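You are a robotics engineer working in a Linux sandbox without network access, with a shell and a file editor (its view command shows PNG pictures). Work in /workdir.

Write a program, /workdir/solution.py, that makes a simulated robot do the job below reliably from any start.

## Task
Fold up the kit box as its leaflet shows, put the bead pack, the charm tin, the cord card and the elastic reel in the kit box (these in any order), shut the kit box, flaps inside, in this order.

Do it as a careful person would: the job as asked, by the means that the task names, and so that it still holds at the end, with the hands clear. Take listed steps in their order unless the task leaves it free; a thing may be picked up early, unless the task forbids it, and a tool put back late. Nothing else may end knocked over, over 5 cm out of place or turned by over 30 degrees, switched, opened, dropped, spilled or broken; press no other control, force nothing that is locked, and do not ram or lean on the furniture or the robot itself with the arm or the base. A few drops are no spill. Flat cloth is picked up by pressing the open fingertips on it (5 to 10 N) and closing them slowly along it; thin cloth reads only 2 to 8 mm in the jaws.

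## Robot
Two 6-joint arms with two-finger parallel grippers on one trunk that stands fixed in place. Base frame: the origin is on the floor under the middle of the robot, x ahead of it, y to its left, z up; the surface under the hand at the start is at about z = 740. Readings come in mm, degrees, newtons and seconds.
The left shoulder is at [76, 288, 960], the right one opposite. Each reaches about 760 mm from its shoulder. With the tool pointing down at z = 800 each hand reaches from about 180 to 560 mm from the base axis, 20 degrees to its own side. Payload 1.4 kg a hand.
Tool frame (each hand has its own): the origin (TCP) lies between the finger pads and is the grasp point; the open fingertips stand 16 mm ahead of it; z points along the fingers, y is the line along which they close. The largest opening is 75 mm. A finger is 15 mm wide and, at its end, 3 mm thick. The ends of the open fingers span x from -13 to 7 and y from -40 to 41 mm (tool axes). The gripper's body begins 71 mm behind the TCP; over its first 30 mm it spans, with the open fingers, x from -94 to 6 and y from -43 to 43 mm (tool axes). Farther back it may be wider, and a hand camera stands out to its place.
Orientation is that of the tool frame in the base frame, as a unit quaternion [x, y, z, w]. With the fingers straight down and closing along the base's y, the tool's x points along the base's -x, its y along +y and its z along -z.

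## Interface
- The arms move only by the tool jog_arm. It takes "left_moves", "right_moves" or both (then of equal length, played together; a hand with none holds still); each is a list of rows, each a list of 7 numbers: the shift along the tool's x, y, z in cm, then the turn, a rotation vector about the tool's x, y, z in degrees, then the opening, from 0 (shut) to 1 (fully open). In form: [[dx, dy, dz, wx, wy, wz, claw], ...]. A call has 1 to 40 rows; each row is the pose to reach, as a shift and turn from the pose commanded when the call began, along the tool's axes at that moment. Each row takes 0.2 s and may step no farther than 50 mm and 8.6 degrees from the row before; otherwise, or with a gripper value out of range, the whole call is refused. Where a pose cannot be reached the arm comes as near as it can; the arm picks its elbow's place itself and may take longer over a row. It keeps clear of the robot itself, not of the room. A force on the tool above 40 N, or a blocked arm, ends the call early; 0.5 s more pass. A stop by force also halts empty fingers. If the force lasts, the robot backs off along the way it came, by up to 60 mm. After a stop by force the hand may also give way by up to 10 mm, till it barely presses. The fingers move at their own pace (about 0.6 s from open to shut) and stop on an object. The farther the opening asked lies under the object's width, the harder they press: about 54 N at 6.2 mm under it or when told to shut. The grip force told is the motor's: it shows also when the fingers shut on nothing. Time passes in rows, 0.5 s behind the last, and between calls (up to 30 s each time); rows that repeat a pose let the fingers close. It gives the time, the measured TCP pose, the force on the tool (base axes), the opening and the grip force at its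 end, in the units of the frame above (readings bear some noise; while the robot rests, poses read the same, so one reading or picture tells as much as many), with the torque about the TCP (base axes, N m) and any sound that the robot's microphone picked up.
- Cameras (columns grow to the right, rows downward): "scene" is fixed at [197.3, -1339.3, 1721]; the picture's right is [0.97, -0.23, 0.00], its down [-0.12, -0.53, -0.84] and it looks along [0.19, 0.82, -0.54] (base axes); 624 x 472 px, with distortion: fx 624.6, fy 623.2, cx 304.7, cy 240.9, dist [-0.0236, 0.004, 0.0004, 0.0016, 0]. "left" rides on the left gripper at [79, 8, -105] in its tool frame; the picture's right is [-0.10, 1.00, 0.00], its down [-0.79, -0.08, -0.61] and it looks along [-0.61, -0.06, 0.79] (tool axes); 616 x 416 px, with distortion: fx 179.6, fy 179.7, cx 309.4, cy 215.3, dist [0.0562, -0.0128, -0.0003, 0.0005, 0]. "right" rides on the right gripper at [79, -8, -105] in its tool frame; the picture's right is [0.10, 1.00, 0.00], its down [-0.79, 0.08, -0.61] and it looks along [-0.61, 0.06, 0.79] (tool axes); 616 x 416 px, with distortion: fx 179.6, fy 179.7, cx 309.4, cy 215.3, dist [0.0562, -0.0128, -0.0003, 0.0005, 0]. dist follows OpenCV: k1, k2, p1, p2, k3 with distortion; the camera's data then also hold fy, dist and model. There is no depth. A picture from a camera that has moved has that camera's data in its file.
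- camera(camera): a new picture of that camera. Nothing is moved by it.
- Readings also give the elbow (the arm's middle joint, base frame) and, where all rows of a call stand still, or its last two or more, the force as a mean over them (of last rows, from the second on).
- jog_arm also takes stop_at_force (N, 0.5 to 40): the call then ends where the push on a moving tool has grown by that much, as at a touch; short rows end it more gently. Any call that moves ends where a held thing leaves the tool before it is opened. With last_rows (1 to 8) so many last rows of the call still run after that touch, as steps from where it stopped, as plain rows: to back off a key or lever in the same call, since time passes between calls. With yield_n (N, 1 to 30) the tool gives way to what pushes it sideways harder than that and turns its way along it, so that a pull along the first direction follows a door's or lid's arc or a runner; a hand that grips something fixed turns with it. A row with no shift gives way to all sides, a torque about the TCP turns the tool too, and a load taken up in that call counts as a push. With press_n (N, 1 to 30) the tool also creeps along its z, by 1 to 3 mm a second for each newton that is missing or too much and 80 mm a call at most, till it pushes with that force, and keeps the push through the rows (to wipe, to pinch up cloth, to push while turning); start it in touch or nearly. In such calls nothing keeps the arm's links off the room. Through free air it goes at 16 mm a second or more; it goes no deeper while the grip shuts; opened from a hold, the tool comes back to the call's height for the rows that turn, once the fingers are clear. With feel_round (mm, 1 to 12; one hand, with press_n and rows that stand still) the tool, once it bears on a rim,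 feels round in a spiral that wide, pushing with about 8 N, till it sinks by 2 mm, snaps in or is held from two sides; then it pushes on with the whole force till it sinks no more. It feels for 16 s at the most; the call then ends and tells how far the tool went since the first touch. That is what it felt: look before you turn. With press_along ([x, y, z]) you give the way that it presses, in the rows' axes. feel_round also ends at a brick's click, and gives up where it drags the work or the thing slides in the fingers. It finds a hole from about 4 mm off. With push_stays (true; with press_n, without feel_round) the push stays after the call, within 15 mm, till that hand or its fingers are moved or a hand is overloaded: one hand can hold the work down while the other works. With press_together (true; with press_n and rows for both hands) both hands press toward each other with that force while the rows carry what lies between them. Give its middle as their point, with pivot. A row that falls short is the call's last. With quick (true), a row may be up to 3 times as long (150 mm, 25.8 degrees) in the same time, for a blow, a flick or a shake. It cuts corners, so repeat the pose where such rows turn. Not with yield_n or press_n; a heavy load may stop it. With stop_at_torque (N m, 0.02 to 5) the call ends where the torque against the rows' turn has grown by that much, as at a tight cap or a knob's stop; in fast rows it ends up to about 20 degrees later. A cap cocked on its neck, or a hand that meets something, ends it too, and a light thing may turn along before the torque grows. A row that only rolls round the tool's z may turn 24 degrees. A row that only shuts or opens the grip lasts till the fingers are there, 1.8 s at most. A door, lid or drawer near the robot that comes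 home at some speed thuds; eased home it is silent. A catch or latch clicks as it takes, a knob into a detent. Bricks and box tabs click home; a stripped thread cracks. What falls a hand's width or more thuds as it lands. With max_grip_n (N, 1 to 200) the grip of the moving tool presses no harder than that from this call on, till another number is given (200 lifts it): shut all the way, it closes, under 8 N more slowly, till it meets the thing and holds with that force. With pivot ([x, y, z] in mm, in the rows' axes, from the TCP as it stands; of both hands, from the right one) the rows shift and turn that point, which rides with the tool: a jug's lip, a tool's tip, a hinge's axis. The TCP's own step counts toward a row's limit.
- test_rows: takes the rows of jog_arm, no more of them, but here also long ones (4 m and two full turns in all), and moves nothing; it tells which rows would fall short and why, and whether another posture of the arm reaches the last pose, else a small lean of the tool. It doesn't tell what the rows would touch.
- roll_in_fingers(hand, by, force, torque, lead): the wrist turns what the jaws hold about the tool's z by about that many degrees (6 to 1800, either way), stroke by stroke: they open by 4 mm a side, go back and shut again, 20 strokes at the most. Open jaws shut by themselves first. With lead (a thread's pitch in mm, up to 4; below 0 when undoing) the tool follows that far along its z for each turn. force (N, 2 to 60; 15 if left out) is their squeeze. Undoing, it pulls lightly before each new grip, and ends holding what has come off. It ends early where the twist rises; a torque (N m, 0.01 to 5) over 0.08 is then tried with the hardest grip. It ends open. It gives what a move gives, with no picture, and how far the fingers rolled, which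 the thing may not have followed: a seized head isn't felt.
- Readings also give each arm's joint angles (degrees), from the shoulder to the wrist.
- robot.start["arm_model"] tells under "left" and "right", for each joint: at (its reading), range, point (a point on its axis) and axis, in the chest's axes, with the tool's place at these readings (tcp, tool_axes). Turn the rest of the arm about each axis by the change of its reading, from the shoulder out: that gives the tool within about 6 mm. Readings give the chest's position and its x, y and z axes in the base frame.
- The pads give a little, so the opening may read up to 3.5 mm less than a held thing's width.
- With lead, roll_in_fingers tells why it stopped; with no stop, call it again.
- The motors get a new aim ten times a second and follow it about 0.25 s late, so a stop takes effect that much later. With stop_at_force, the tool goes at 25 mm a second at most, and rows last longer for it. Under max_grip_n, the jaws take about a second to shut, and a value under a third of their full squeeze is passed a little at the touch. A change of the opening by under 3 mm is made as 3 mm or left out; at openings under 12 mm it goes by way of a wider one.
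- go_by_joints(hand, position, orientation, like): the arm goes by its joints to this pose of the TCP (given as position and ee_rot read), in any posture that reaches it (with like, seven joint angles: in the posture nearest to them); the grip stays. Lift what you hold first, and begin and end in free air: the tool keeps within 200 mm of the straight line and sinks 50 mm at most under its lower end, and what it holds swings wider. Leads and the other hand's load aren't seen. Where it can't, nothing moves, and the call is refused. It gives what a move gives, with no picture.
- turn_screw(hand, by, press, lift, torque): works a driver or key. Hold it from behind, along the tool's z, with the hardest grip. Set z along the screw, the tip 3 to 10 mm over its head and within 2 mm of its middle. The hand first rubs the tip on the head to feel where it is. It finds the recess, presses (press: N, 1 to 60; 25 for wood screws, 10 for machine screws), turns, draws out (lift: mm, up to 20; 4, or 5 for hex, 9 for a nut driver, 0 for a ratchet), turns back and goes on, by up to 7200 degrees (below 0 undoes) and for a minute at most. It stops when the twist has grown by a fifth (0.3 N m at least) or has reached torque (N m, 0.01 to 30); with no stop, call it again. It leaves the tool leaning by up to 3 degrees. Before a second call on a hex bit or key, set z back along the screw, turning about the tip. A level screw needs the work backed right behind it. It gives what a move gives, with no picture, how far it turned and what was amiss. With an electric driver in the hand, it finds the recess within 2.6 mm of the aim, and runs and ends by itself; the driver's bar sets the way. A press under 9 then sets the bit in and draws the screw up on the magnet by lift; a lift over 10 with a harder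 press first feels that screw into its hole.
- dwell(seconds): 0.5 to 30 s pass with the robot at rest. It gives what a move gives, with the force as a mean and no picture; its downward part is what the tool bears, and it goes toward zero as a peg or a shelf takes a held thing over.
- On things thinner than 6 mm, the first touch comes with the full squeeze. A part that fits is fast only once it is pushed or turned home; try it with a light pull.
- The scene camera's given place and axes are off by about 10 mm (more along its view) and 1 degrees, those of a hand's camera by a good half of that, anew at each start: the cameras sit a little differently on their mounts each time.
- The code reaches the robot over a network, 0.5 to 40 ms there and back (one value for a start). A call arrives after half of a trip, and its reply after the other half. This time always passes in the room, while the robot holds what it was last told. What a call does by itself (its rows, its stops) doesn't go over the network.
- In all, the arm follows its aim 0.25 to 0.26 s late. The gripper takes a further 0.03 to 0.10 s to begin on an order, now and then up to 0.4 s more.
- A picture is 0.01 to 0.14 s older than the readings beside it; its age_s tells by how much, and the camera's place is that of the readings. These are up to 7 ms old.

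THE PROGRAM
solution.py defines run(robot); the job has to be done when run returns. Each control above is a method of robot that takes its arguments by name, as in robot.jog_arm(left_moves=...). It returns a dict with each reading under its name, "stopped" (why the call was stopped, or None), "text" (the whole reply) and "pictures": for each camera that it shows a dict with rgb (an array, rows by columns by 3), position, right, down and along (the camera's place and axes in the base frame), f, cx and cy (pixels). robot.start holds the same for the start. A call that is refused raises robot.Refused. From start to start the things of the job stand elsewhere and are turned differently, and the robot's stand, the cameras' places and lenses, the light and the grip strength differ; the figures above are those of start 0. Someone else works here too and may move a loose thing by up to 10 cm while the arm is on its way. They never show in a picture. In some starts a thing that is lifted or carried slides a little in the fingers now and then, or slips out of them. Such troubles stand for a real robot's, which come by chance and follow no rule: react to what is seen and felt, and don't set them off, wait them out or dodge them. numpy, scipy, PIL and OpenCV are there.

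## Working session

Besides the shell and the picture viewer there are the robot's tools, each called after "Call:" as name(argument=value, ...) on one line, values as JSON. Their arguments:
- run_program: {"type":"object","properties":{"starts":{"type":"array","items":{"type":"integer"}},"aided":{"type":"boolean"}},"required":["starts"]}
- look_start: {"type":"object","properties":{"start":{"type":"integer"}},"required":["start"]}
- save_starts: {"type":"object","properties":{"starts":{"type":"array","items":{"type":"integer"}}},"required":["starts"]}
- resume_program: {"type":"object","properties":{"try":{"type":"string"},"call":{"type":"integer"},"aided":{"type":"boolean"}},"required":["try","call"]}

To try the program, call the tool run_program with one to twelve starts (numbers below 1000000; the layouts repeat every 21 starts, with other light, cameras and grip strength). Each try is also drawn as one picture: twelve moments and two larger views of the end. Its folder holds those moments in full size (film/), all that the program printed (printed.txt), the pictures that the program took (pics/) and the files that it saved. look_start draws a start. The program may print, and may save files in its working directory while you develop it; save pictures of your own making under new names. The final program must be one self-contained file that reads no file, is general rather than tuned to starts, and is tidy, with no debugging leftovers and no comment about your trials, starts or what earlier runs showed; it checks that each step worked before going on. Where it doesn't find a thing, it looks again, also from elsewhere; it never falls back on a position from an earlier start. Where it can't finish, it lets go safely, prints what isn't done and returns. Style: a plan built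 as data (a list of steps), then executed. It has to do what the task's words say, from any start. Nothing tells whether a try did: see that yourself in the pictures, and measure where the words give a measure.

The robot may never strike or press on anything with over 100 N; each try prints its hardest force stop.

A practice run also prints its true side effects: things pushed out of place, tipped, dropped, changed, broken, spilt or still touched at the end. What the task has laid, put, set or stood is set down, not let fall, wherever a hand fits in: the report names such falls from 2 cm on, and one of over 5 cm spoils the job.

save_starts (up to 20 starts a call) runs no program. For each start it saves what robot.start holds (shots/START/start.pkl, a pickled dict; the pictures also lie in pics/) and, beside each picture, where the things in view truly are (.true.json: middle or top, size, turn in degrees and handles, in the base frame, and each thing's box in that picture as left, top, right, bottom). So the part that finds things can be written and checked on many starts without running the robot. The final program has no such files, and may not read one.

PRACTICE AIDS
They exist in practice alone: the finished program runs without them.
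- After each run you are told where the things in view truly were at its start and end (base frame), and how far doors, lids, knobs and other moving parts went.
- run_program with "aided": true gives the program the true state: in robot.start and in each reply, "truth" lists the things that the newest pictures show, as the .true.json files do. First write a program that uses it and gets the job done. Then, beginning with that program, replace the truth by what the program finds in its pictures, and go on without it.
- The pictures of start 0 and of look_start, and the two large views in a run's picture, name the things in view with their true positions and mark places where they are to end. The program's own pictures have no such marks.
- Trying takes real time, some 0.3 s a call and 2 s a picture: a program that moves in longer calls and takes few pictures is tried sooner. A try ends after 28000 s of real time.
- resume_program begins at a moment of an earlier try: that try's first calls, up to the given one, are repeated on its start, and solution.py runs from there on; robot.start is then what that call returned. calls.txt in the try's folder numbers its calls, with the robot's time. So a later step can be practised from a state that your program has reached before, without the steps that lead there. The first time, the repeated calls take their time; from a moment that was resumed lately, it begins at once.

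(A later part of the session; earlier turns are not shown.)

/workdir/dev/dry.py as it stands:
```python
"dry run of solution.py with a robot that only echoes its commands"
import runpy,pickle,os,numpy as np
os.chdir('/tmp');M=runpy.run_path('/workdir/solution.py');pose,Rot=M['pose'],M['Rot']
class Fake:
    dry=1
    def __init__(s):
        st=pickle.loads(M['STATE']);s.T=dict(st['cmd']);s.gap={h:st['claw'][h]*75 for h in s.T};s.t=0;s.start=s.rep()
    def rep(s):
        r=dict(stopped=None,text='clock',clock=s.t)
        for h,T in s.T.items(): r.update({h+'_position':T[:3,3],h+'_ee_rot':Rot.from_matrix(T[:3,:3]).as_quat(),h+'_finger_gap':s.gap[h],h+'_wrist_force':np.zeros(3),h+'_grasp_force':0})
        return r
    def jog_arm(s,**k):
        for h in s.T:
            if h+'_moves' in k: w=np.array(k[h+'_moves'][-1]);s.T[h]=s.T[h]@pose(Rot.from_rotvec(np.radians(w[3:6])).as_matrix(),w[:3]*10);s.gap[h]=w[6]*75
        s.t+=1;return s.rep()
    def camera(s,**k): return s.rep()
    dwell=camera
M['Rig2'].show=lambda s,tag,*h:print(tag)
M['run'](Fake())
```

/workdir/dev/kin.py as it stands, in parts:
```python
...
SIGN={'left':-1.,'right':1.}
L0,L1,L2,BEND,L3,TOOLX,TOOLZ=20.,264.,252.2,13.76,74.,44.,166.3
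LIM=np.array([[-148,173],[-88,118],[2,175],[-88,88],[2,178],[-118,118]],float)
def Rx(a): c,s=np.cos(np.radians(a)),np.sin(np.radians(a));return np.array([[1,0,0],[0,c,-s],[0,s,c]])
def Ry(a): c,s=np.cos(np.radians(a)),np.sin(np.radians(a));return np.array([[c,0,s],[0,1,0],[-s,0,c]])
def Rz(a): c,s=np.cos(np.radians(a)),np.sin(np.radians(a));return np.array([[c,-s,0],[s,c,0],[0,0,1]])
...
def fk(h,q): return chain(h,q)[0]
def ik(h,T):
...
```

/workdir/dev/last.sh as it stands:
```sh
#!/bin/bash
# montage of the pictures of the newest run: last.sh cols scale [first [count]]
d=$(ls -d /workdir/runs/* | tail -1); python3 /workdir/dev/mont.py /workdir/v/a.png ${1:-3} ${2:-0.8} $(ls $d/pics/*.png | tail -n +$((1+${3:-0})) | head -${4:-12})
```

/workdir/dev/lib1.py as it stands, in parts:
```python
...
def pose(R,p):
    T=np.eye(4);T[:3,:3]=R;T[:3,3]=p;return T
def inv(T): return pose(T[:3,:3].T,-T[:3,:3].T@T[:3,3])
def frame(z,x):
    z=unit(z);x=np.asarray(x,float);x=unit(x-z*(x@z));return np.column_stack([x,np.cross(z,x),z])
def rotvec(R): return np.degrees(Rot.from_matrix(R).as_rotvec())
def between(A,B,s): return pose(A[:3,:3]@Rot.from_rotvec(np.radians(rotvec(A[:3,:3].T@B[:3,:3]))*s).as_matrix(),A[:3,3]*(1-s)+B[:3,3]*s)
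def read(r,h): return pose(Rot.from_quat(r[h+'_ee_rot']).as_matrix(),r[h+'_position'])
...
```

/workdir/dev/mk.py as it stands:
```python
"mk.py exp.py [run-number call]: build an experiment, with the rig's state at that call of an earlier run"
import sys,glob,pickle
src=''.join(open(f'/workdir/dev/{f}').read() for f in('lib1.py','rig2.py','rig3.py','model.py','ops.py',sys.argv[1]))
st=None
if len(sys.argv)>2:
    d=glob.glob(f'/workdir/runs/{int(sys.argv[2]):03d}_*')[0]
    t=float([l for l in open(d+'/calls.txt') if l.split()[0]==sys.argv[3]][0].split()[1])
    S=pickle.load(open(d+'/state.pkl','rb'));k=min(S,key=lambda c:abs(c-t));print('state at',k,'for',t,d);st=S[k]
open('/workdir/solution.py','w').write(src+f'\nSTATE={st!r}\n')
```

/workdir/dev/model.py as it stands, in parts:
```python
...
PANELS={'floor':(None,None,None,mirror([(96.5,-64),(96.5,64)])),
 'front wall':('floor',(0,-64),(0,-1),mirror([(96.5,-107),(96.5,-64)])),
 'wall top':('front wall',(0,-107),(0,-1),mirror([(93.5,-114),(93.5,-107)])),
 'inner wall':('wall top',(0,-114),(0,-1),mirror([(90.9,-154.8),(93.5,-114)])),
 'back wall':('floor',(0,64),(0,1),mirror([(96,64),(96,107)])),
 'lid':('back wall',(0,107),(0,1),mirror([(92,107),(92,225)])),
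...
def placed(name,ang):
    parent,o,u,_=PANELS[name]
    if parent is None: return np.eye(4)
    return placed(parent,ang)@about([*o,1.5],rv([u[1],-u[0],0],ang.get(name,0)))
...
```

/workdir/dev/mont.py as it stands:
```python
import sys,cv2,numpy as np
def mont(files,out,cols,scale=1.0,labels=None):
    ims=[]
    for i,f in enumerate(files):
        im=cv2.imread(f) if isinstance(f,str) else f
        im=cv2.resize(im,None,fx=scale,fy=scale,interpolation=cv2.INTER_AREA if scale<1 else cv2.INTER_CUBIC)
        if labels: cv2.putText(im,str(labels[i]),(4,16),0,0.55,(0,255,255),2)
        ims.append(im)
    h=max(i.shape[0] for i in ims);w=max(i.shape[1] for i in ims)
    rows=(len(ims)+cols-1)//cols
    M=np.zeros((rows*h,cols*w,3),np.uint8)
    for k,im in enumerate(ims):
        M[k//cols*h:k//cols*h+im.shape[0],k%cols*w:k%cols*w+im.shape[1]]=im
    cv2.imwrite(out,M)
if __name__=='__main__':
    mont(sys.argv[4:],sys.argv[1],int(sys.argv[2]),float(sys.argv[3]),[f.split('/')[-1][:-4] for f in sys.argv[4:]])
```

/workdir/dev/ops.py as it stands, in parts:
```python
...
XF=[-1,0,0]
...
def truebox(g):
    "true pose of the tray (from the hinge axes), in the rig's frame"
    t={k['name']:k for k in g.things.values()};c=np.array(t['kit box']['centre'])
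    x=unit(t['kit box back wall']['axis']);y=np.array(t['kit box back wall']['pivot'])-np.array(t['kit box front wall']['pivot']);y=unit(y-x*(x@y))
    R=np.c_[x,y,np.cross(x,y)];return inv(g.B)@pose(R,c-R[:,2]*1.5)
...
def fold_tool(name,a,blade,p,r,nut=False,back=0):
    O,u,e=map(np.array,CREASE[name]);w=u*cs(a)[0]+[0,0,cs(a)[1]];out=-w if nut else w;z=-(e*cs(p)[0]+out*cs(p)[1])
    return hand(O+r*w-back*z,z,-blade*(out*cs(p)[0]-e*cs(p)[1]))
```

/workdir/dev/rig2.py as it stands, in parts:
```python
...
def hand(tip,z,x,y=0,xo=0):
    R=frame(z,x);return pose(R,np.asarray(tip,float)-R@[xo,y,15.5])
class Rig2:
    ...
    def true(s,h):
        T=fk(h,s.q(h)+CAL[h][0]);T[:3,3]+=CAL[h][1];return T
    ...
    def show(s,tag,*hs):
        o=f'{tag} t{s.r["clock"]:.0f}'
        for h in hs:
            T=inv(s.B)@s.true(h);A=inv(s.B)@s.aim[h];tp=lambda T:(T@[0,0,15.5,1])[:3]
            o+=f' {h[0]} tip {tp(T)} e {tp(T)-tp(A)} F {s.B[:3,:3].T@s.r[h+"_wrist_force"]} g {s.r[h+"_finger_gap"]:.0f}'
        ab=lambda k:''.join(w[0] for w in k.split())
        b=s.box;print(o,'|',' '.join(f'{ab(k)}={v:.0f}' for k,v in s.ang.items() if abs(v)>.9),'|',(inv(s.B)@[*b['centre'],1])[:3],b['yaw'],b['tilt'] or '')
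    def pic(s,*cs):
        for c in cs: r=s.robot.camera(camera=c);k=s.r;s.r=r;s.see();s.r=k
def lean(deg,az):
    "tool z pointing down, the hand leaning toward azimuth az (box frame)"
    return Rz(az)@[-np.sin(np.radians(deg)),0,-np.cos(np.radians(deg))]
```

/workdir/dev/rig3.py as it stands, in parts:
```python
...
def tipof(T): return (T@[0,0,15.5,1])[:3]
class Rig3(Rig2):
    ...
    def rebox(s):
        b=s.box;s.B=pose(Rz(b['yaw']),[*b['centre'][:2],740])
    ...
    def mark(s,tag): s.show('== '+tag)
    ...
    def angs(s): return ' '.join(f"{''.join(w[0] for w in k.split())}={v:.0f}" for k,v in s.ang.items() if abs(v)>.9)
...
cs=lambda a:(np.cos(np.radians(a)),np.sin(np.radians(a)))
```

```bash
cd /workdir; cat >> dev/model.py <<'E'
def hand_points(h,gap):
    P=[]
    for z in np.arange(16,-72,-7.):
        for x in np.linspace(7,-13-.93*(16-z),2+int((16-z)/9)+1):
            for s in(-1,1): P+=[(x,s*gap/2,z,0),(x,s*min(gap/2+3+.23*(16-z),max(43,gap/2+12)),z,0)]
    P+=[(x,y,z,0) for x in np.linspace(-94,6,9) for y in np.linspace(-43,43,8) for z in(-71,-101)]
    P+=[(-44,0,z,33) for z in(-120,-145,-170)]+[(80,-8*SIGN[h],-116,24),(45,0,-125,10),(15,0,-125,10)]
    return np.array(P,float)
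def clearance(h,T,gap,ang,skip=()):
    "least distance of the hand at T (box frame) to the panels"
    P=hand_points(h,gap);best=(99,'')
    for name,(_,_,_,poly) in PANELS.items():
        if name in skip: continue
        K=inv(placed(name,ang))@T;Q=P[:,:3]@K[:3,:3].T+K[:3,3];V=np.array(poly,float);E=np.roll(V,-1,0)-V
        if abs(Q[:,2]).min()>60: continue
        D=Q[:,None,:2]-V;t=np.clip((D*E).sum(2)/(E*E).sum(1),0,1);d=np.linalg.norm(D-t[...,None]*E,axis=2).min(1)
        c=E[:,0]*D[...,1]-E[:,1]*D[...,0];d[(c>=0).all(1)|(c<=0).all(1)]=0
        d=np.hypot(d,Q[:,2]-1.5)-P[:,3]-1.5;i=d.argmin();best=min(best,(round(d[i]),name+str(P[i,:3].round())))
    return best
E
cat >> dev/ops.py <<'E'
BOXPTS=np.array([[x,y,z,1] for x in(-98,98) for y in(-65.5,64) for z in(0,46)]+[[x,219,0,1] for x in(-92,92)]+[[-75,260,0,1],[75,260,0,1]]).T
def place(x,y,yaw,t=0,r=0,z=4):
    M=pose(Rz(yaw)@Rx(t)@Ry(r),[0,0,0])@pose(np.eye(3),[0,60,0]);M[:3,3]+=[x,y,740+z-(M@BOXPTS)[2].min()];return M
class Held:
    "the right hand holds the front wall; the left hand's poses are given in the box's frame"
    def __init__(s,g,G,at,ang): s.g=g;s.G=G;s.at=np.array(at,float);s.ang=ang;s.L=inv(place(*at))@g.B@inv(g.B)@g.aim['left']
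    def go(s,Ls,at=None,gap=None,tag='',skip=(),**k):
        g=s.g;Ls=Ls if isinstance(Ls,list) else [Ls];n=1 if at is None else 4;at=s.at if at is None else np.array(at,float);K=[s.L]+Ls;A=[];B=[];worst=(99,'');sl=np.full(6,99.)
        gap=g.claw['left']*75 if gap is None else gap
        for i in range(len(Ls)):
            for j in range(1,n+1):
                f=(i+j/n)/len(Ls);M=inv(g.B)@place(*(s.at*(1-f)+at*f));A.append(M@between(K[i],K[i+1],j/n));B.append(M@s.G)
                q=ik('left',g.B@A[-1]);m=np.minimum(q-LIM[:,0],LIM[:,1]-q);m[2]=q[2]-BEND-15;sl=np.minimum(sl,m)
            if DRY:
                for f in(.25,.5,.75,1): worst=min(worst,clearance('left',between(K[i],K[i+1],f),gap,s.ang,skip))
        g.go(left=A,**({} if n==1 else dict(right=B)),claw=dict(left=gap/75),**k);s.at=at;s.L=Ls[-1]
        if DRY: print(f'   {tag} slack q{sl.argmin()+1} {sl.min():.0f} clear',worst)
        elif tag:
            D=inv(truebox(g))@inv(g.B)@g.true('left');print(tag,'t',g.r['clock'],'tip err',tipof(D)-tipof(s.L),'g',round(g.r['left_finger_gap']),' '.join(a for a in g.angs().split() if a.split('=')[0] in('bw','l','lf','rlw','llw')))
DRY=False
def fold_flat(H,name,at,fork,nut,via,at2=None,at3=None,top=135):
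    F=lambda a,r=22,back=0:fold_tool(name,a,*fork,r,back=back);N=lambda a,r=32,back=0,out=0:fold_tool(name,(180+a)/2,*nut,r*cs((180-a)/2)[0]-out,True,back);g=H.g
    H.go(via+[F(0,55,15)],at,60,'near '+name);g.pic('left');H.go(F(0),tag='over',mm=12);H.go(F(0),gap=0,hold=3,tag='pinched',skip=[name])
    H.go([F(a) for a in np.linspace(0,top,10)[1:]],at2,hold=2,mm=10,tag='folded',skip=[name]);H.go([F(a) for a in np.linspace(top,top-62,5)[1:]],tag='back',skip=[name]);a=H.ang[name]=top-64
    H.go(F(a),gap=22,hold=1);H.go(F(a,45,25),tag='off',mm=15);H.go([F(a,55,60),N(a,back=60,out=45)],at3,gap=75,tag='round');g.pic('left');H.go([N(a,out=45),N(a)],tag='astride',mm=12)
    for b in(95,120,145,165,180): H.ang[name]=b;H.go(N(b),gap=72*cs((180-b)/2)[1]+3*(b<180),hold=1,tag=f'squeeze{b}',skip=[name,'lid'])
    H.go(N(180),gap=20,hold=1,skip=[name]);H.ang[name]=100;H.go([N(180,out=45),N(180,out=55,back=40)],mm=12,tag='free',skip=[name]);g.pic('left')
E
sed -i "s/^M\['run'\](Fake())/M['run'].__globals__['DRY']=True;M['run'](Fake())/" dev/dry.py
cat > dev/e27.py <<'E'
def run(robot):
    g=Rig3(robot);g.rebox()
    G=lambda z:hand([0,-60.5,z],[0,0,-1],XF);R=Ry(-12)@frame([0,0,-1],XF);G=lambda z:hand([0,-60.5,z],R[:,2],R[:,0])
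    g.go(right=G(70),claw=dict(right=.5));g.go(right=G(20));g.go(right=G(20),claw=dict(right=0),hold=3);g.show('held','right')
    ang={k:90 for k in PANELS if 'side' in k or 'ear' in k or k in('front wall','wall top','inner wall')}
    p=(g.B@[0,-60,0,1])[:2];H=Held(g,G(20),[*p,-10,0,0],ang)
    top=lambda x,y,z,b:hand([x,y,z],[0,-.7,-.7],-Rz(b)[:,0])
    H.go(top(-60,200,110,45),[400,10,-5,15,0],tag='start')
    fold_flat(H,'left lid wing',[417,-30,6,50,20],(1,11),(-1,46),[top(-130,230,70,120)])
    fold_flat(H,'right lid wing',[455,15,35,40,-15],(1,8),(1,4),[top(-80,290,60,0),top(60,270,50,0)])
    fold_flat(H,'flap',[360,0,-20,34,20],(-1,126),(-1,130),[top(60,300,20,0)],[360,0,-20,12,20],[390,30,-19,39,35])
    H.go(top(-20,290,80,0),tag='up');H.go(top(-20,200,130,0),[400,20,-10,0,0],tag='down');g.pic('left');g.mark('lid folded')
E
python3 dev/mk.py e27.py 29 176; python3 dev/dry.py
```

```text
state at 256.3 for 256.3 /workdir/runs/029_start19
held
   start slack q4 20 clear (99, '')
  BODY left x 141 z 216
  UNREACHABLE left [  4.1  -8.1 110.7  80.3  72.7 122.3]
  UNREACHABLE left [  6.3  -9.3 110.3  81.6  73.3 129.8]
  UNREACHABLE left [  8.6 -10.3 109.7  83.1  73.8 137.5]
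  UNREACHABLE left [ 11.  -11.  108.8  84.5  74.3 145.2]
  UNREACHABLE left [ 11.9 -11.6 109.5  84.2  72.2 150.5]
  UNREACHABLE left [ 13.  -12.4 110.2  83.7  70.1 155.9]
  UNREACHABLE left [ 14.1 -13.2 111.   82.9  68.1 161.5]
  UNREACHABLE left [ 15.4 -14.2 111.9  81.9  66.1 167.2]
  UNREACHABLE left [ 16.9 -15.7 113.2  80.1  64.5 173.7]
  UNREACHABLE left [  18.6  -17.2  114.5   78.1   63.  -179.6]
  UNREACHABLE left [  20.5  -18.9  115.9   75.7   61.8 -172.5]
  UNREACHABLE left [  22.6  -20.6  117.3   73.1   60.9 -165. ]
  UNREACHABLE left [  25.1  -22.7  119.    69.7   60.8 -156.9]
  UNREACHABLE left [  27.9  -24.7  120.8   66.2   61.2 -148.5]
  UNREACHABLE left [  31.   -26.6  122.4   62.5   62.2 -139.9]
  UNREACHABLE left [  34.2  -28.3  123.9   58.8   63.8 -131.3]
  UNREACHABLE left [  38.1  -30.   125.5   54.9   66.5 -122.5]
   near left lid wing slack q6 -51 clear (12, 'left lid wing[  7. -30.  16.]')
  BODY left x 149 z 288
   over slack q6 13 clear (28, 'left lid wing[  7. -30.  16.]')
  BODY left x 174 z 288
   pinched slack q6 13 clear (14, 'lid[ 7.  0. 16.]')
  BODY left x 177 z 292
   folded slack q4 18 clear (5, 'flap[  7.  19. -54.]')
   back slack q4 19 clear (7, 'flap[  7.  19. -54.]')
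    slack q4 27 clear (9, 'left lid wing[ 7. 11. 16.]')
   off slack q4 18 clear (10, 'left lid wing[  7. -11.  16.]')
  BODY left x 102 z 189
   round slack q4 9 clear (1, 'flap[-3. 40. 16.]')
  BODY left x 110 z 173
   astride slack q2 45 clear (-1, 'flap[-39.  38. -12.]')
  BODY left x 174 z 194
   squeeze95 slack q2 58 clear (-1, 'flap[-30.  26. -12.]')
  BODY left x 170 z 211
   squeeze120 slack q2 60 clear (-1, 'flap[-30.  19. -12.]')
  BODY left x 170 z 228
   squeeze145 slack q2 62 clear (-1, 'flap[-30.  12. -12.]')
  BODY left x 173 z 246
   squeeze165 slack q6 54 clear (-1, 'flap[-32.   6. -26.]')
  BODY left x 178 z 258
   squeeze180 slack q6 47 clear (-1, 'flap[-21.  -0. -33.]')
  BODY left x 181 z 262
    slack q6 47 clear (8, 'flap[-39.  10. -12.]')
  BODY left x 103 z 265
   free slack q6 33 clear (8, 'flap[-39.  10. -12.]')
  BODY left x 111 z 254
  UNREACHABLE left [25.5  7.8 75.5 91.1 85.8 49.1]
  UNREACHABLE left [24.5 12.9 68.6 97.3 85.6 46.5]
  UNREACHABLE left [ 23.7  18.3  61.2 103.7  85.6  44.1]
  UNREACHABLE left [ 21.8  18.4  62.8 101.1  86.1  42.4]
  UNREACHABLE left [20.  18.7 64.2 98.4 86.5 40.7]
  UNREACHABLE left [18.3 19.2 64.9 96.1 86.9 39.1]
  UNREACHABLE left [16.6 19.8 65.5 93.9 87.2 37.6]
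  UNREACHABLE left [13.5 21.6 65.2 90.2 87.8 34.9]
  UNREACHABLE left [10.7 24.4 61.5 89.  88.3 32.5]
   near right lid wing slack q4 -18 clear (12, 'flap[ 7. 33. 16.]')
   over slack q5 42 clear (29, 'right lid wing[  7. -30.  16.]')
   pinched slack q5 42 clear (13, 'lid[ 7.  0. 16.]')
   folded slack q6 27 clear (2, 'flap[  7. -19. -54.]')
   back slack q6 41 clear (4, 'flap[  7. -19. -54.]')
    slack q4 49 clear (9, 'right lid wing[ 7. 11. 16.]')
   off slack q4 40 clear (9, 'right lid wing[  7. -11.  16.]')
   round slack q4 31 clear (33, 'flap[ 7. 38. 16.]')
   astride slack q5 38 clear (-1, 'lid[ 7. 38. 16.]')
   squeeze95 slack q5 41 clear (-1, 'flap[  7.  26. -26.]')
   squeeze120 slack q5 42 clear (-1, 'flap[  7.  19. -26.]')
   squeeze145 slack q5 43 clear (-1, 'flap[  7.  12. -33.]')
   squeeze165 slack q5 44 clear (-1, 'flap[  7.   6. -26.]')
   squeeze180 slack q5 45 clear (-1, 'flap[-23.  -0. -26.]')
    slack q5 45 clear (8, 'flap[  7.  10. -26.]')
   free slack q4 41 clear (8, 'flap[  7.  10. -26.]')
   near flap slack q4 -3 clear (23, 'flap[ 7. 30. 16.]')
   over slack q5 38 clear (29, 'flap[  7. -30.  16.]')
   pinched slack q5 38 clear (16, 'lid[ 7.  0. 16.]')
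   folded slack q4 35 clear (9, 'lid[ 7. -3. 16.]')
   back slack q4 45 clear (10, 'lid[ 7. -3. 16.]')
    slack q4 45 clear (9, 'flap[-4. 11.  2.]')
   off slack q4 35 clear (9, 'flap[ -3. -11.  16.]')
   round slack q4 -2 clear (23, 'flap[  7. -38.  16.]')
   astride slack q6 18 clear (1, 'lid[ 7. 38. 16.]')
   squeeze95 slack q5 31 clear (36, 'left lid wing[  80.    8. -116.]')
   squeeze120 slack q5 35 clear (35, 'left lid wing[  80.    8. -116.]')
   squeeze145 slack q5 43 clear (34, 'left lid wing[  80.    8. -116.]')
   squeeze165 slack q5 49 clear (34, 'left lid wing[  80.    8. -116.]')
   squeeze180 slack q4 47 clear (34, 'left lid wing[  80.    8. -116.]')
    slack q4 47 clear (8, 'lid[ 7. 10. 16.]')
   free slack q4 25 clear (8, 'lid[  7. -10.  16.]')
  UNREACHABLE left [-8.4 37.  44.1 93.3 61.7 13.9]
  UNREACHABLE left [ -6.1  53.5   8.4 116.7  65.   12.6]
  UNREACHABLE left [ -4.   54.5 -14.3 142.5  68.2  11.5]
  UNREACHABLE left [ -1.9  55.6 -35.9 167.3  71.4  10.6]
  UNREACHABLE left [  0.1  56.7 -56.6 191.   74.5   9.8]
  UNREACHABLE left [  2.1  57.9 -76.1 213.5  77.5   9.2]
  UNREACHABLE left [  3.9  59.1 -94.4 234.8  80.5   8.7]
  UNREACHABLE left [   5.7   60.4 -111.4  254.9   83.4    8.3]
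   up slack q4 -178 clear (52, 'flap[  7. -13.  16.]')
  UNREACHABLE left [  4.3  61.1 -98.  239.6  81.1   4.5]
  UNREACHABLE left [  2.7  61.9 -85.  224.8  78.6   0.7]
  UNREACHABLE left [  1.2  62.8 -72.6 210.7  76.2  -3.1]
  UNREACHABLE left [ -0.4  63.7 -56.9 193.3  73.4  -6.5]
  UNREACHABLE left [ -1.9  64.8 -41.8 176.4  70.5 -10. ]
  UNREACHABLE left [ -3.5  66.  -27.2 160.4  67.6 -13.5]
  UNREACHABLE left [ -5.1  67.2  -9.8 141.2  64.5 -16.7]
  UNREACHABLE left [ -6.8  68.7   6.9 122.8  61.4 -19.9]
  UNREACHABLE left [ -8.5  58.9  35.4 104.2  58.2 -23.3]
  UNREACHABLE left [-10.1  53.2  50.8  94.6  54.8 -26.3]
   down slack q4 -134 clear (67, 'flap[ 7. 13. 16.]')
== lid folded
```

```bash
cd /workdir; python3 - <<'E'
s=open('dev/ops.py').read()
i=s.index('DRY=False')
s=s[:i]+'''    def jump(s,L,tag=''):
        g=s.g;M=place(*s.at);a=ik('left',g.aim['left']);b=ik('left',M@L);n=int(abs(b-a).max()/8)+2;P=[fk('left',a+(b-a)*(i+1)/n) for i in range(n)]
        if DRY: print('   jump',tag,min(clearance('left',inv(M)@T,g.claw['left']*75,s.ang) for T in P))
        g.go(left=[inv(g.B)@T for T in P],deg=8,mm=45);s.L=L
    def put(s,at):
        g=s.g;at=np.array(at,float);P=[place(*(s.at*(1-f)+at*f)) for f in np.linspace(0,1,7)[1:]]
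        if DRY: print('   put',min(clearance('left',inv(M)@g.aim['left'],g.claw['left']*75,s.ang) for M in P))
        g.go(right=[inv(g.B)@M@s.G for M in P],mm=15,deg=4);s.at=at;s.L=inv(P[-1])@g.aim['left']
    def park(s): s.jump(inv(place(*s.at))@hand([330,370,990],lean(25,90),XF),'park')
DRY=False
def fold_flat(H,name,at,fork,nut,at2=None,at3=None,top=135):
    F=lambda a,r=22,back=0:fold_tool(name,a,*fork,r,back=back);N=lambda a,r=32,back=0,out=0:fold_tool(name,(180+a)/2,*nut,r*cs((180-a)/2)[0]-out,True,back);g=H.g
    far=(22,60) if fork[1]<40 else (35,35)
    g.claw['left']=.8;H.put(at);H.jump(F(0,*far),'near '+name);g.pic('left');H.go(F(0),tag='over',mm=12);H.go(F(0),gap=0,hold=3,tag='pinched',skip=[name])
    H.go([F(a) for a in np.linspace(0,top,10)[1:]],at2,hold=2,mm=10,tag='folded',skip=[name]);H.go([F(a) for a in np.linspace(top,top-62,5)[1:]],tag='back',skip=[name]);a=H.ang[name]=top-64
    H.go(F(a),gap=22,hold=1);H.go(F(a,*far),tag='off',mm=15)
    if at3: H.park();H.put(at3)
    g.claw['left']=1;H.jump(N(a,back=55,out=10),'round');g.pic('left');H.go([N(a,out=10),N(a)],tag='astride',mm=12)
    for b in(95,120,145,165,180): H.ang[name]=b;H.go(N(b),gap=72*cs((180-b)/2)[1]+3*(b<180),hold=1,tag=f'squeeze{b}',skip=[name,'lid','flap'])
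    H.go(N(180),gap=20,hold=1,skip=[name]);H.ang[name]=100;H.go(N(180,out=25,back=55),mm=12,tag='free',skip=[name]);g.pic('left');H.park()
'''
open('dev/ops.py','w').write(s)
E
cat > dev/e27.py <<'E'
def run(robot):
    g=Rig3(robot);g.rebox()
    R=Ry(-12)@frame([0,0,-1],XF);G=lambda z:hand([0,-60.5,z],R[:,2],R[:,0])
    g.go(right=G(70),claw=dict(right=.5));g.go(right=G(20));g.go(right=G(20),claw=dict(right=0),hold=3);g.show('held','right')
    ang={k:90 for k in PANELS if 'side' in k or 'ear' in k or k in('front wall','wall top','inner wall')}
    p=(g.B@[0,-60,0,1])[:2];H=Held(g,G(20),[*p,-10,0,0],ang);H.park()
    fold_flat(H,'left lid wing',[445,-30,6,50,20],(1,11),(-1,46))
    fold_flat(H,'right lid wing',[455,15,35,40,-15],(1,8),(1,4))
    fold_flat(H,'flap',[360,0,-20,34,20],(-1,126),(-1,130),[360,0,-20,12,20],[390,30,-19,39,35])
    H.put([400,20,-10,0,0]);g.pic('left');g.mark('lid folded')
E
python3 dev/mk.py e27.py 29 176; python3 dev/dry.py | grep -v squeeze | awk '/UNREACH/{if(u++<1)print;next}{u=0;print}'
```

```text
state at 256.3 for 256.3 /workdir/runs/029_start19
held
   jump park (99, '')
  UNREACHABLE left [-26.4  18.4  80.7  90.5  66.1 -29.9]
   put (99, '')
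   jump near left lid wing (0, 'flap[-3. 33. 16.]')
  UNREACHABLE left [-24.1  16.5  82.4  88.9  66.1 -33.5]
   over slack q6 9 clear (28, 'left lid wing[  7. -30.  16.]')
   pinched slack q6 9 clear (14, 'lid[ 7.  0. 16.]')
   folded slack q4 15 clear (5, 'flap[  7.  19. -54.]')
   back slack q4 15 clear (7, 'flap[  7.  19. -54.]')
    slack q4 25 clear (9, 'left lid wing[ 7. 11. 16.]')
   off slack q4 11 clear (9, 'left lid wing[ 7. 11. 16.]')
   jump round (-1, 'flap[ 7. 44.  2.]')
  BODY left x 164 z 200
  BODY left x 171 z 185
   astride slack q5 64 clear (-1, 'flap[-39.  38. -12.]')
    slack q6 50 clear (8, 'flap[-39.  10. -12.]')
  BODY left x 148 z 269
   free slack q6 43 clear (8, 'flap[-23.  10.  -5.]')
   jump park (10, 'flap[-20. -15.   9.]')
  BODY left x 157 z 303
  UNREACHABLE left [-26.4  18.4  80.7  90.5  66.1 -29.9]
   put (99, '')
   jump near right lid wing (32, 'flap[  7. -33.  16.]')
   over slack q5 42 clear (29, 'right lid wing[  7. -30.  16.]')
   pinched slack q5 42 clear (13, 'lid[ 7.  0. 16.]')
   folded slack q6 27 clear (2, 'flap[  7. -19. -54.]')
   back slack q6 41 clear (4, 'flap[  7. -19. -54.]')
    slack q4 49 clear (9, 'right lid wing[ 7. 11. 16.]')
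   off slack q4 35 clear (9, 'right lid wing[ 7. 11. 16.]')
   jump round (11, 'flap[ 7. 38. 16.]')
   astride slack q5 40 clear (-1, 'lid[ 7. 38. 16.]')
    slack q5 45 clear (8, 'flap[  7.  10. -26.]')
   free slack q4 40 clear (8, 'flap[  7.  10. -12.]')
   jump park (7, 'flap[  7. -13.  16.]')
  UNREACHABLE left [-26.4  18.4  80.7  90.5  66.1 -29.9]
   put (85, 'flap[-13. -33.  16.]')
   jump near flap (31, 'flap[  7. -30.  16.]')
   over slack q5 38 clear (29, 'flap[  7. -30.  16.]')
   pinched slack q5 38 clear (16, 'lid[ 7.  0. 16.]')
   folded slack q4 35 clear (9, 'lid[ 7. -3. 16.]')
   back slack q4 45 clear (10, 'lid[ 7. -3. 16.]')
    slack q4 45 clear (9, 'flap[-4. 11.  2.]')
   off slack q4 36 clear (9, 'flap[ -3. -11.  16.]')
   jump park (27, 'flap[  7. -14.  16.]')
  UNREACHABLE left [-26.4  18.4  80.7  90.5  66.1 -29.9]
   put (99, '')
   jump round (44, 'flap[  7. -38.  16.]')
   astride slack q6 18 clear (1, 'lid[ 7. 38. 16.]')
    slack q4 47 clear (8, 'lid[ 7. 10. 16.]')
   free slack q4 29 clear (8, 'lid[  7. -10.  16.]')
   jump park (33, 'flap[  7. -13.  16.]')
  UNREACHABLE left [-26.4  18.4  80.7  90.5  66.1 -29.9]
   put (99, '')
== lid folded
```

```bash
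cd /workdir; python3 - <<'E'
s=open('dev/ops.py').read()
s=s.replace("hand([330,370,990],lean(25,90),XF)","hand([400,380,980],lean(30,140),XF)")
s=s.replace("H.jump(F(0,*far),'near '+name);g.pic('left');H.go(F(0),tag='over',mm=12);H.go(F(0),gap=0,hold=3,tag='pinched',skip=[name])","H.jump(F(15,55,30),'near '+name);g.pic('left');H.go([F(15,45),F(15)],tag='over',mm=12);H.go(F(15),gap=0,hold=3,tag='pinched',skip=[name])")
s=s.replace("np.linspace(0,top,10)[1:]],at2","np.linspace(15,top,9)[1:]],at2")
s=s.replace("far=(22,60) if fork[1]<40 else (35,35)","far=(50,55) if fork[1]<40 else (35,35)")
s=s.replace("g.claw['left']=1;H.jump(N(a,back=55,out=10),'round')","H.jump(N(a,back=65,out=20),'round');g.claw['left']=1;H.go(H.L,hold=2)")
open('dev/ops.py','w').write(s)
E
python3 dev/mk.py e27.py 29 176; python3 dev/dry.py | grep -v squeeze | awk '/UNREACH/{if(u++<1)print;next}{u=0;print}' | grep -E "UNRE|jump|BODY|over|astride|off"
```

```text
state at 256.3 for 256.3 /workdir/runs/029_start19
   jump park (99, '')
   jump near left lid wing (-1, 'flap[-6. 30.  9.]')
  BODY left x 181 z 298
   over slack q6 24 clear (20, 'left lid wing[  7. -30.  -5.]')
   off slack q4 9 clear (9, 'left lid wing[ 7. 11. 16.]')
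   jump round (13, 'flap[ 7. 14. 16.]')
  BODY left x 149 z 199
  BODY left x 149 z 199
  BODY left x 156 z 185
   astride slack q5 64 clear (-1, 'flap[-39.  38. -12.]')
  BODY left x 148 z 269
   jump park (2, 'flap[-13. -13.  16.]')
  BODY left x 160 z 298
   jump near right lid wing (29, 'right lid wing[ 7. 30. 16.]')
   over slack q4 39 clear (20, 'right lid wing[ 7. 30.  9.]')
   off slack q4 33 clear (9, 'right lid wing[ 7. 11. 16.]')
   jump round (-1, 'flap[ 7. 11. 16.]')
   astride slack q5 40 clear (-1, 'lid[ 7. 38. 16.]')
   jump park (17, 'flap[  7. -13.  16.]')
   jump near flap (44, 'flap[ 7. 30. 16.]')
   over slack q4 31 clear (19, 'flap[ 7. 30.  2.]')
   off slack q4 36 clear (9, 'flap[ -3. -11.  16.]')
   jump park (35, 'flap[  7. -14.  16.]')
   jump round (46, 'flap[  7. -11.  16.]')
   astride slack q6 18 clear (1, 'lid[ 7. 38. 16.]')
   jump park (36, 'flap[  7. -13.  16.]')
```

```bash
cd /workdir; python3 - <<'E'
s=open('dev/ops.py').read()
s=s.replace("H.jump(F(15,55,30),'near '+name);","H.jump(F(15,75,60) if 'left' in name else F(15,55,30),'near '+name);H.go(F(15,55,30));")
s=s.replace("H.jump(N(a,back=65,out=20),'round');","H.jump(N(a,back=92,out=10),'round') if 'right' in name else 0;H.jump(N(a,back=65,out=20),'round');")
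s=s.replace("far=(50,55) if fork[1]<40 else (35,35)","far=(50,55) if 'left' in name else (35,85) if 'right' in name else (35,35)")
s=s.replace("H.go(N(180,out=25,back=55),mm=12","H.go(N(180,out=35,back=60),mm=12")
open('dev/ops.py','w').write(s)
E
python3 dev/mk.py e27.py 29 176; python3 dev/dry.py | grep -v squeeze | awk '/UNREACH/{if(u++<1)print;next}{u=0;print}' | grep -E "UNRE|jump|over|astride|off"
```

```text
state at 256.3 for 256.3 /workdir/runs/029_start19
   jump park (99, '')
   jump near left lid wing (11, 'flap[-3. 30. 16.]')
   over slack q6 24 clear (20, 'left lid wing[  7. -30.  -5.]')
   off slack q4 9 clear (9, 'left lid wing[ 7. 11. 16.]')
   jump round (13, 'flap[ 7. 14. 16.]')
   astride slack q5 64 clear (-1, 'flap[-39.  38. -12.]')
   jump park (5, 'flap[-20. -15.   9.]')
   jump near right lid wing (29, 'right lid wing[ 7. 30. 16.]')
   over slack q4 39 clear (20, 'right lid wing[ 7. 30.  9.]')
   off slack q4 28 clear (9, 'right lid wing[ -3. -11.  16.]')
   jump round (9, 'flap[ 7. 14. 16.]')
   jump round (5, 'flap[ 7. 14. 16.]')
   astride slack q5 40 clear (-1, 'lid[ 7. 38. 16.]')
   jump park (26, 'flap[  7. -13.  16.]')
   jump near flap (44, 'flap[ 7. 30. 16.]')
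   over slack q4 31 clear (19, 'flap[ 7. 30.  2.]')
   off slack q4 36 clear (9, 'flap[ -3. -11.  16.]')
   jump park (35, 'flap[  7. -14.  16.]')
   jump round (46, 'flap[  7. -11.  16.]')
   astride slack q6 18 clear (1, 'lid[ 7. 38. 16.]')
   jump park (49, 'flap[  7. -13.  16.]')
```

Call:
resume_program(try="029_start19", call=176, aided=true)

```text
start 19: the program ran to its end; ended at 400 s after 79 calls; force stops 0; side effects: kit box front is still touched; kit box inner is still touched; picture: runs/031_start19/film.png
truly, at the start (base frame, mm): kit box middle [462.0, 67.0, 741.0], turned -93.0 degrees; bead pack middle [333.0, -183.0, 754.0], turned -81.0 degrees; kit box inside top [464.0, 67.0, 743.0], turned -93.0 degrees; charm tin middle [402.0, -173.0, 754.0], turned -81.0 degrees; cord card middle [476.0, -162.0, 754.0], turned -81.0 degrees; elastic reel middle [550.0, -151.0, 754.0], turned -81.0 degrees; beige goods board middle [442.0, -167.0, 743.0], turned -81.0 degrees; kit box inner wall middle [327.0, 74.0, 741.0], turned to 0.0 degrees (shut 90.0, open 0.0); kit box wall top middle [351.0, 73.0, 741.0], turned to -0.0 degrees (shut 90.0, open 0.0); kit box front wall middle [376.0, 72.0, 741.0], turned to -0.0 degrees (shut 90.0, open 0.0); kit box right front ear middle [367.0, -46.0, 741.0], turned to -0.0 degrees (shut 90.0, open 0.0); kit box left front ear middle [381.0, 190.0, 741.0], turned to -0.0 degrees (shut 90.0, open 0.0); kit box right side middle [455.0, -51.0, 741.0], turned to 0.0 degrees (shut 90.0, open 0.0); kit box left side middle [469.0, 185.0, 741.0], turned to 0.0 degrees (shut 90.0, open 0.0); kit box right back ear middle [540.0, -56.0, 741.0], turned to 0.0 degrees (shut 90.0, open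 0.0); kit box back wall middle [548.0, 62.0, 741.0], turned to -0.0 degrees (shut 90.0, open 0.0)
truly, at the end (base frame, mm): kit box middle [410.0, 73.0, 742.0], turned -9.0 degrees; bead pack middle [333.0, -183.0, 754.0], turned -81.0 degrees; kit box inside top [410.0, 74.0, 744.0], turned -9.0 degrees; charm tin middle [402.0, -173.0, 754.0], turned -81.0 degrees; cord card middle [476.0, -162.0, 754.0], turned -81.0 degrees; elastic reel middle [550.0, -151.0, 754.0], turned -81.0 degrees; kit box inner wall middle [400.0, 16.0, 765.0], turned to 100.2 degrees (shut 90.0, open 0.0); kit box front wall middle [399.0, 9.0, 764.0], turned to 90.1 degrees (shut 90.0, open 0.0); kit box wall top middle [400.0, 13.0, 786.0], turned to 80.4 degrees (shut 90.0, open 0.0); kit box left front ear middle [331.0, 23.0, 763.0], turned to 89.6 degrees (shut 90.0, open 0.0); kit box left side middle [314.0, 88.0, 763.0], turned to 90.2 degrees (shut 90.0, open 0.0); kit box right side middle [505.0, 58.0, 765.0], turned to 88.7 degrees (shut 90.0, open 0.0); kit box left back ear middle [348.0, 145.0, 763.0], turned to 87.9 degrees (shut 90.0, open 0.0); kit box right back ear middle [491.0, 121.0, 765.0], turned to 90.0 degrees (shut 90.0, open 0.0); kit box back wall middle [423.0, 157.0, 742.0], turned to 0.1 degrees (shut 90.0, open 0.0); beige goods board middle [442.0, -167.0, 743.0], turned -81.0 degrees
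truly, parts that move: kit box inner wall turns from 90 (shut) to 0 (open) degrees: 0 at the start, 0 to 100.2 on the way, 100.2 at the end; kit box wall top turns from 90 (shut) to 0 (open) degrees: -0 at the start, -0 to 80.8 on the way, 80.4 at the end; kit box front wall turns from 90 (shut) to 0 (open) degrees: -0 at the start, -0 to 90.1 on the way, 90.1 at the end; kit box right front ear turns from 90 (shut) to 0 (open) degrees: -0 at the start, -0 to -0 on the way, -0 at the end; kit box left front ear turns from 90 (shut) to 0 (open) degrees: -0 at the start, -0 to 89.6 on the way, 89.6 at the end; kit box right side turns from 90 (shut) to 0 (open) degrees: 0 at the start, 0 to 88.7 on the way, 88.7 at the end; kit box left side turns from 90 (shut) to 0 (open) degrees: 0 at the start, 0 to 90.3 on the way, 90.2 at the end; kit box right back ear turns from 90 (shut) to 0 (open) degrees: 0 at the start, 0 to 90 on the way, 90 at the end
1 l=1
off t 286.7 tip err [ 5.  -4.   4.5] g 22 llw=68 rlw=1
  BODY left x 149 z 199
  BODY left x 149 z 199
  BODY left x 156 z 185
astride t 293.3 tip err [ 2.9 -3.   1.6] g 75 llw=68 rlw=1
squeeze95 t 294.6 tip err [-4.2 -0.1  5.1] g 50 llw=78 rlw=1
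squeeze120 t 296.5 tip err [-6.5 -3.5  3.2] g 40 llw=95 rlw=1 l=1
squeeze145 t 298.3 tip err [-10.3  -1.4   7. ] g 25 llw=108 rlw=1 l=1
squeeze165 t 299.9 tip err [-11.6  -0.6   6.4] g 11 llw=126 rlw=1
squeeze180 t 301.1 tip err [-11.9  -0.5   7.6] g 3 llw=172 rlw=1
  BODY left x 135 z 269
free t 304.8 tip err [-8.1  5.3  8.5] g 20 bw=-1 llw=93 rlw=1
  BODY left x 148 z 298
over t 314.4 tip err [-3.9  5.4  0.5] g 60 bw=-1 llw=93 rlw=1
pinched t 316.2 tip err [-4.8  5.9 -1.1] g 2 bw=-1 llw=93 rlw=12 l=1
folded t 321.9 tip err [-1.5  6.8  2. ] g 2 bw=-1 llw=93 rlw=132 l=1 lf=-3
back t 324.8 tip err [-2.   6.1 -0.8] g 2 bw=-1 llw=93 rlw=71 l=2 lf=-1
off t 327.5 tip err [2.7 3.9 4.8] g 22 llw=93 rlw=68 lf=-1
astride t 338.3 tip err [1.6 2.9 1.6] g 75 llw=93 rlw=68 lf=-1
squeeze95 t 339.4 tip err [7.6 2.6 1.7] g 52 llw=93 rlw=80 l=2 lf=-1
squeeze120 t 340.7 tip err [13.   4.2  2.9] g 39 llw=93 rlw=91 l=2 lf=-1
squeeze145 t 342.6 tip err [17.5  5.3  4.3] g 25 llw=93 rlw=102 l=2 lf=-1
  !! ['stopped in row 3 (left hand): the held thing left the tool; the commanded pose is now the measured one']
squeeze165 t 345.6 tip err [18.4  6.1  4.8] g 12 llw=93 rlw=122 l=2 lf=-1
squeeze180 t 346.8 tip err [17.7  6.3  3.5] g 3 llw=93 rlw=172 lf=-1
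free t 349.6 tip err [23.3 -8.6  5.6] g 20 llw=93 rlw=90 lf=-1
over t 357.9 tip err [ 7.1 11.8 10.1] g 60 llw=92 rlw=90 lf=-1
pinched t 359.6 tip err [ 7.1 11.6  9.6] g 0 llw=92 rlw=90 lf=-1
folded t 367.0 tip err [-1.2 10.2  9. ] g 0 llw=92 rlw=90 lf=-1
back t 370.0 tip err [-1.3  8.1  9.9] g 0 llw=92 rlw=90 lf=-1
off t 372.2 tip err [ 1.1  8.5 12.1] g 22 llw=92 rlw=90 lf=-1
astride t 383.9 tip err [ 2.4  8.5 12.8] g 75 llw=92 rlw=90 l=1 lf=-1
squeeze95 t 385.1 tip err [ 2.3  9.6 13.1] g 52 llw=92 rlw=90 l=2 lf=-1
squeeze120 t 386.5 tip err [ 2.   9.7 11.9] g 39 llw=92 rlw=90 l=2 lf=-1
squeeze145 t 388.3 tip err [1.5 8.4 4.2] g 25 bw=2 llw=92 rlw=90 lf=-1
squeeze165 t 389.4 tip err [-0.  10.   3.4] g 12 bw=2 llw=92 rlw=90 lf=-2
squeeze180 t 390.6 tip err [ 0.1 10.9  2.1] g 2 llw=92 rlw=90 lf=-1
free t 393.8 tip err [-0.7 10.7  3.2] g 20 llw=92 rlw=90 lf=-1
== lid folded t400 | iw=100 wt=80 fw=90 rfe=90 lfe=90 rs=89 ls=90 rbe=90 lbe=88 llw=92 rlw=90 lf=-1 | [ 12.  -16.2   2. ] -9.0 1
```

```bash
cd /workdir; head -7 runs/031_start19/printed.txt | cut -c1-150; awk '$2>347 && $2<360' runs/031_start19/calls.txt | cut -c1-80; dev/last.sh 4 0.6 0 12
```

```text
held t261 r tip [ -2.3 -63.5  14.9] e [-2.3 -3.  -5.1] F [-1.2 -3.6  0.9] g 9 | iw=100 wt=81 fw=90 rfe=90 lfe=90 rs=89 ls=90 rbe=90 lbe=88 rlw=1 | [-0
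  BODY left x 159 z 300
  BODY left x 170 z 335
over t 273.8 tip err [ 0.5 -0.7  2.6] g 60 rlw=1
pinched t 275.6 tip err [2.  0.6 4.9] g 2 llw=14 rlw=1 l=2
folded t 281.3 tip err [6.7 0.1 5.8] g 2 llw=133 rlw=1 l=1
back t 284.2 tip err [ 3.1 -0.5  8.2] g 2 llw=72 rlw=1 l=1
225 347.9 s jog_arm
226 349.6 s jog_arm
227 349.6 s camera
228 351.2 s jog_arm
229 354.1 s jog_arm
230 355.4 s jog_arm
231 356.2 s jog_arm
232 356.2 s camera
233 357.9 s jog_arm
234 359.6 s jog_arm
```

View /workdir/v/a.png

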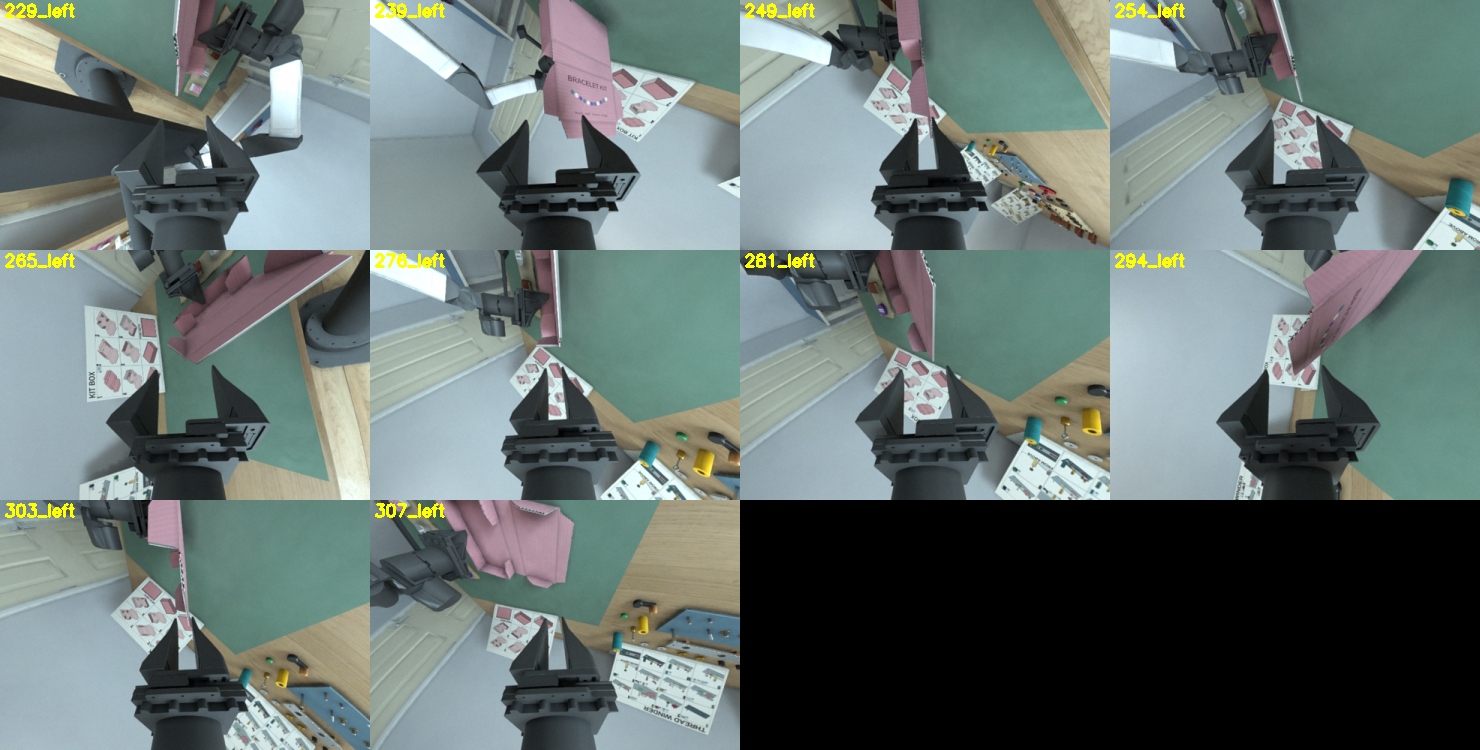

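```bash
cd /workdir; python3 - <<'E'
s=open('dev/ops.py').read()
s=s.replace("    def park(s)","""    def fix(s):
        g=s.g;s.E=np.eye(4)
        if not DRY: g.pic('left');s.E=inv(place(*s.at))@g.B@truebox(g);print('fix',s.E[:3,3],rotvec(s.E[:3,:3]))
    def park(s)""")
s=s.replace("A.append(M@between(K[i],K[i+1],j/n))","A.append(M@s.E@between(K[i],K[i+1],j/n))").replace("s.ang=ang;s.L=","s.ang=ang;s.E=np.eye(4);s.L=")
open('dev/ops.py','w').write(s)
E
cat > dev/e28.py <<'E'
def run(robot):
    g=Rig3(robot)
    R=Ry(-12)@frame([0,0,-1],XF);G=lambda z:hand([0,-60.5,z],R[:,2],R[:,0])
    ang={k:90 for k in PANELS if 'side' in k or 'ear' in k or 'wing' in k or k in('front wall','wall top','inner wall')}
    H=Held(g,G(20),[455,15,35,40,-15],ang);name='flap';top=135
    F=lambda a,r=19,back=0:fold_tool(name,a,-1,126,r,back=back);N=lambda a,r=32,back=0,out=0:fold_tool(name,(180+a)/2,-1,130,r*cs((180-a)/2)[0]-out,True,back)
    g.claw['left']=.8;H.put([360,0,-20,34,20]);H.jump(F(15,55,30));H.fix();H.go([F(15,45),F(15)],tag='over',mm=12);H.go(F(15),gap=0,hold=3,tag='pinched',skip=[name])
    H.go([F(a) for a in np.linspace(15,top,9)[1:]],[360,0,-20,12,20],hold=8,mm=10,tag='folded',skip=[name]);H.go([F(a) for a in np.linspace(top,top-62,5)[1:]],tag='back',skip=[name]);a=H.ang[name]=top-64
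    H.go(F(a),gap=22,hold=1);H.go(F(a,35,35),tag='off',mm=15);H.park();H.put([390,30,-19,39,35]);g.claw['left']=1;H.jump(N(a,back=55,out=10));H.fix();H.go([N(a,out=10),N(a)],tag='astride',mm=12)
    for b in(95,120,145,165,180): H.ang[name]=b;H.go(N(b),gap=72*cs((180-b)/2)[1]+3*(b<180),hold=1,tag=f'squeeze{b}',skip=[name,'lid'])
    H.go(N(180),gap=0,hold=3,skip=[name,'lid']);L=lambda b,T:placed('lid',{'back wall':b})@T
    H.go([L(b,N(180)) for b in(15,30,45,60)],[400,20,-10,0,0],tag='back60',skip=PANELS,mm=15)
    H.go([L(b,N(180)) for b in(75,90)],tag='back90',skip=PANELS,hold=10,mm=15);H.go([L(b,N(180)) for b in(75,60,48)],tag='back48',skip=PANELS,mm=15)
    H.go(L(48,N(180)),gap=40,hold=2,skip=PANELS);H.go(L(48,N(180,out=55)),tag='free',skip=PANELS,mm=12);H.park()
    g.go(right=inv(g.B)@place(400,20,-10,0,0,0)@G(20),F=dict(right=[0,0,-5]));g.pic('left');g.mark('lid folded')
E
python3 dev/mk.py e28.py 31 228; python3 dev/dry.py | grep -v squeeze | awk '/UNREACH/{if(u++<1)print;next}{u=0;print}'
```

```text
state at 351.2 for 351.2 /workdir/runs/031_start19
   put (88, 'flap[  7. -33.  16.]')
   jump  (44, 'flap[ 7. 30. 16.]')
   over slack q4 31 clear (19, 'flap[ 7. 30. 16.]')
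   pinched slack q4 38 clear (13, 'lid[ 7.  0. 16.]')
   folded slack q4 35 clear (7, 'lid[ 7. -3. 16.]')
   back slack q4 46 clear (7, 'lid[ 7. -3. 16.]')
    slack q4 46 clear (9, 'flap[ -4. -11.   2.]')
   off slack q4 36 clear (9, 'flap[ -3. -11.  16.]')
   jump park (35, 'flap[  7. -14.  16.]')
   put (99, '')
   jump  (44, 'flap[  7. -38.  16.]')
   astride slack q6 18 clear (1, 'lid[ 7. 38. 16.]')
    slack q4 47 clear (34, 'left lid wing[  80.    8. -116.]')
   back60 slack q4 47 clear (99, '')
   back90 slack q5 77 clear (99, '')
   back48 slack q5 44 clear (99, '')
    slack q5 44 clear (99, '')
   free slack q5 40 clear (99, '')
   jump park (99, '')
== lid folded
```

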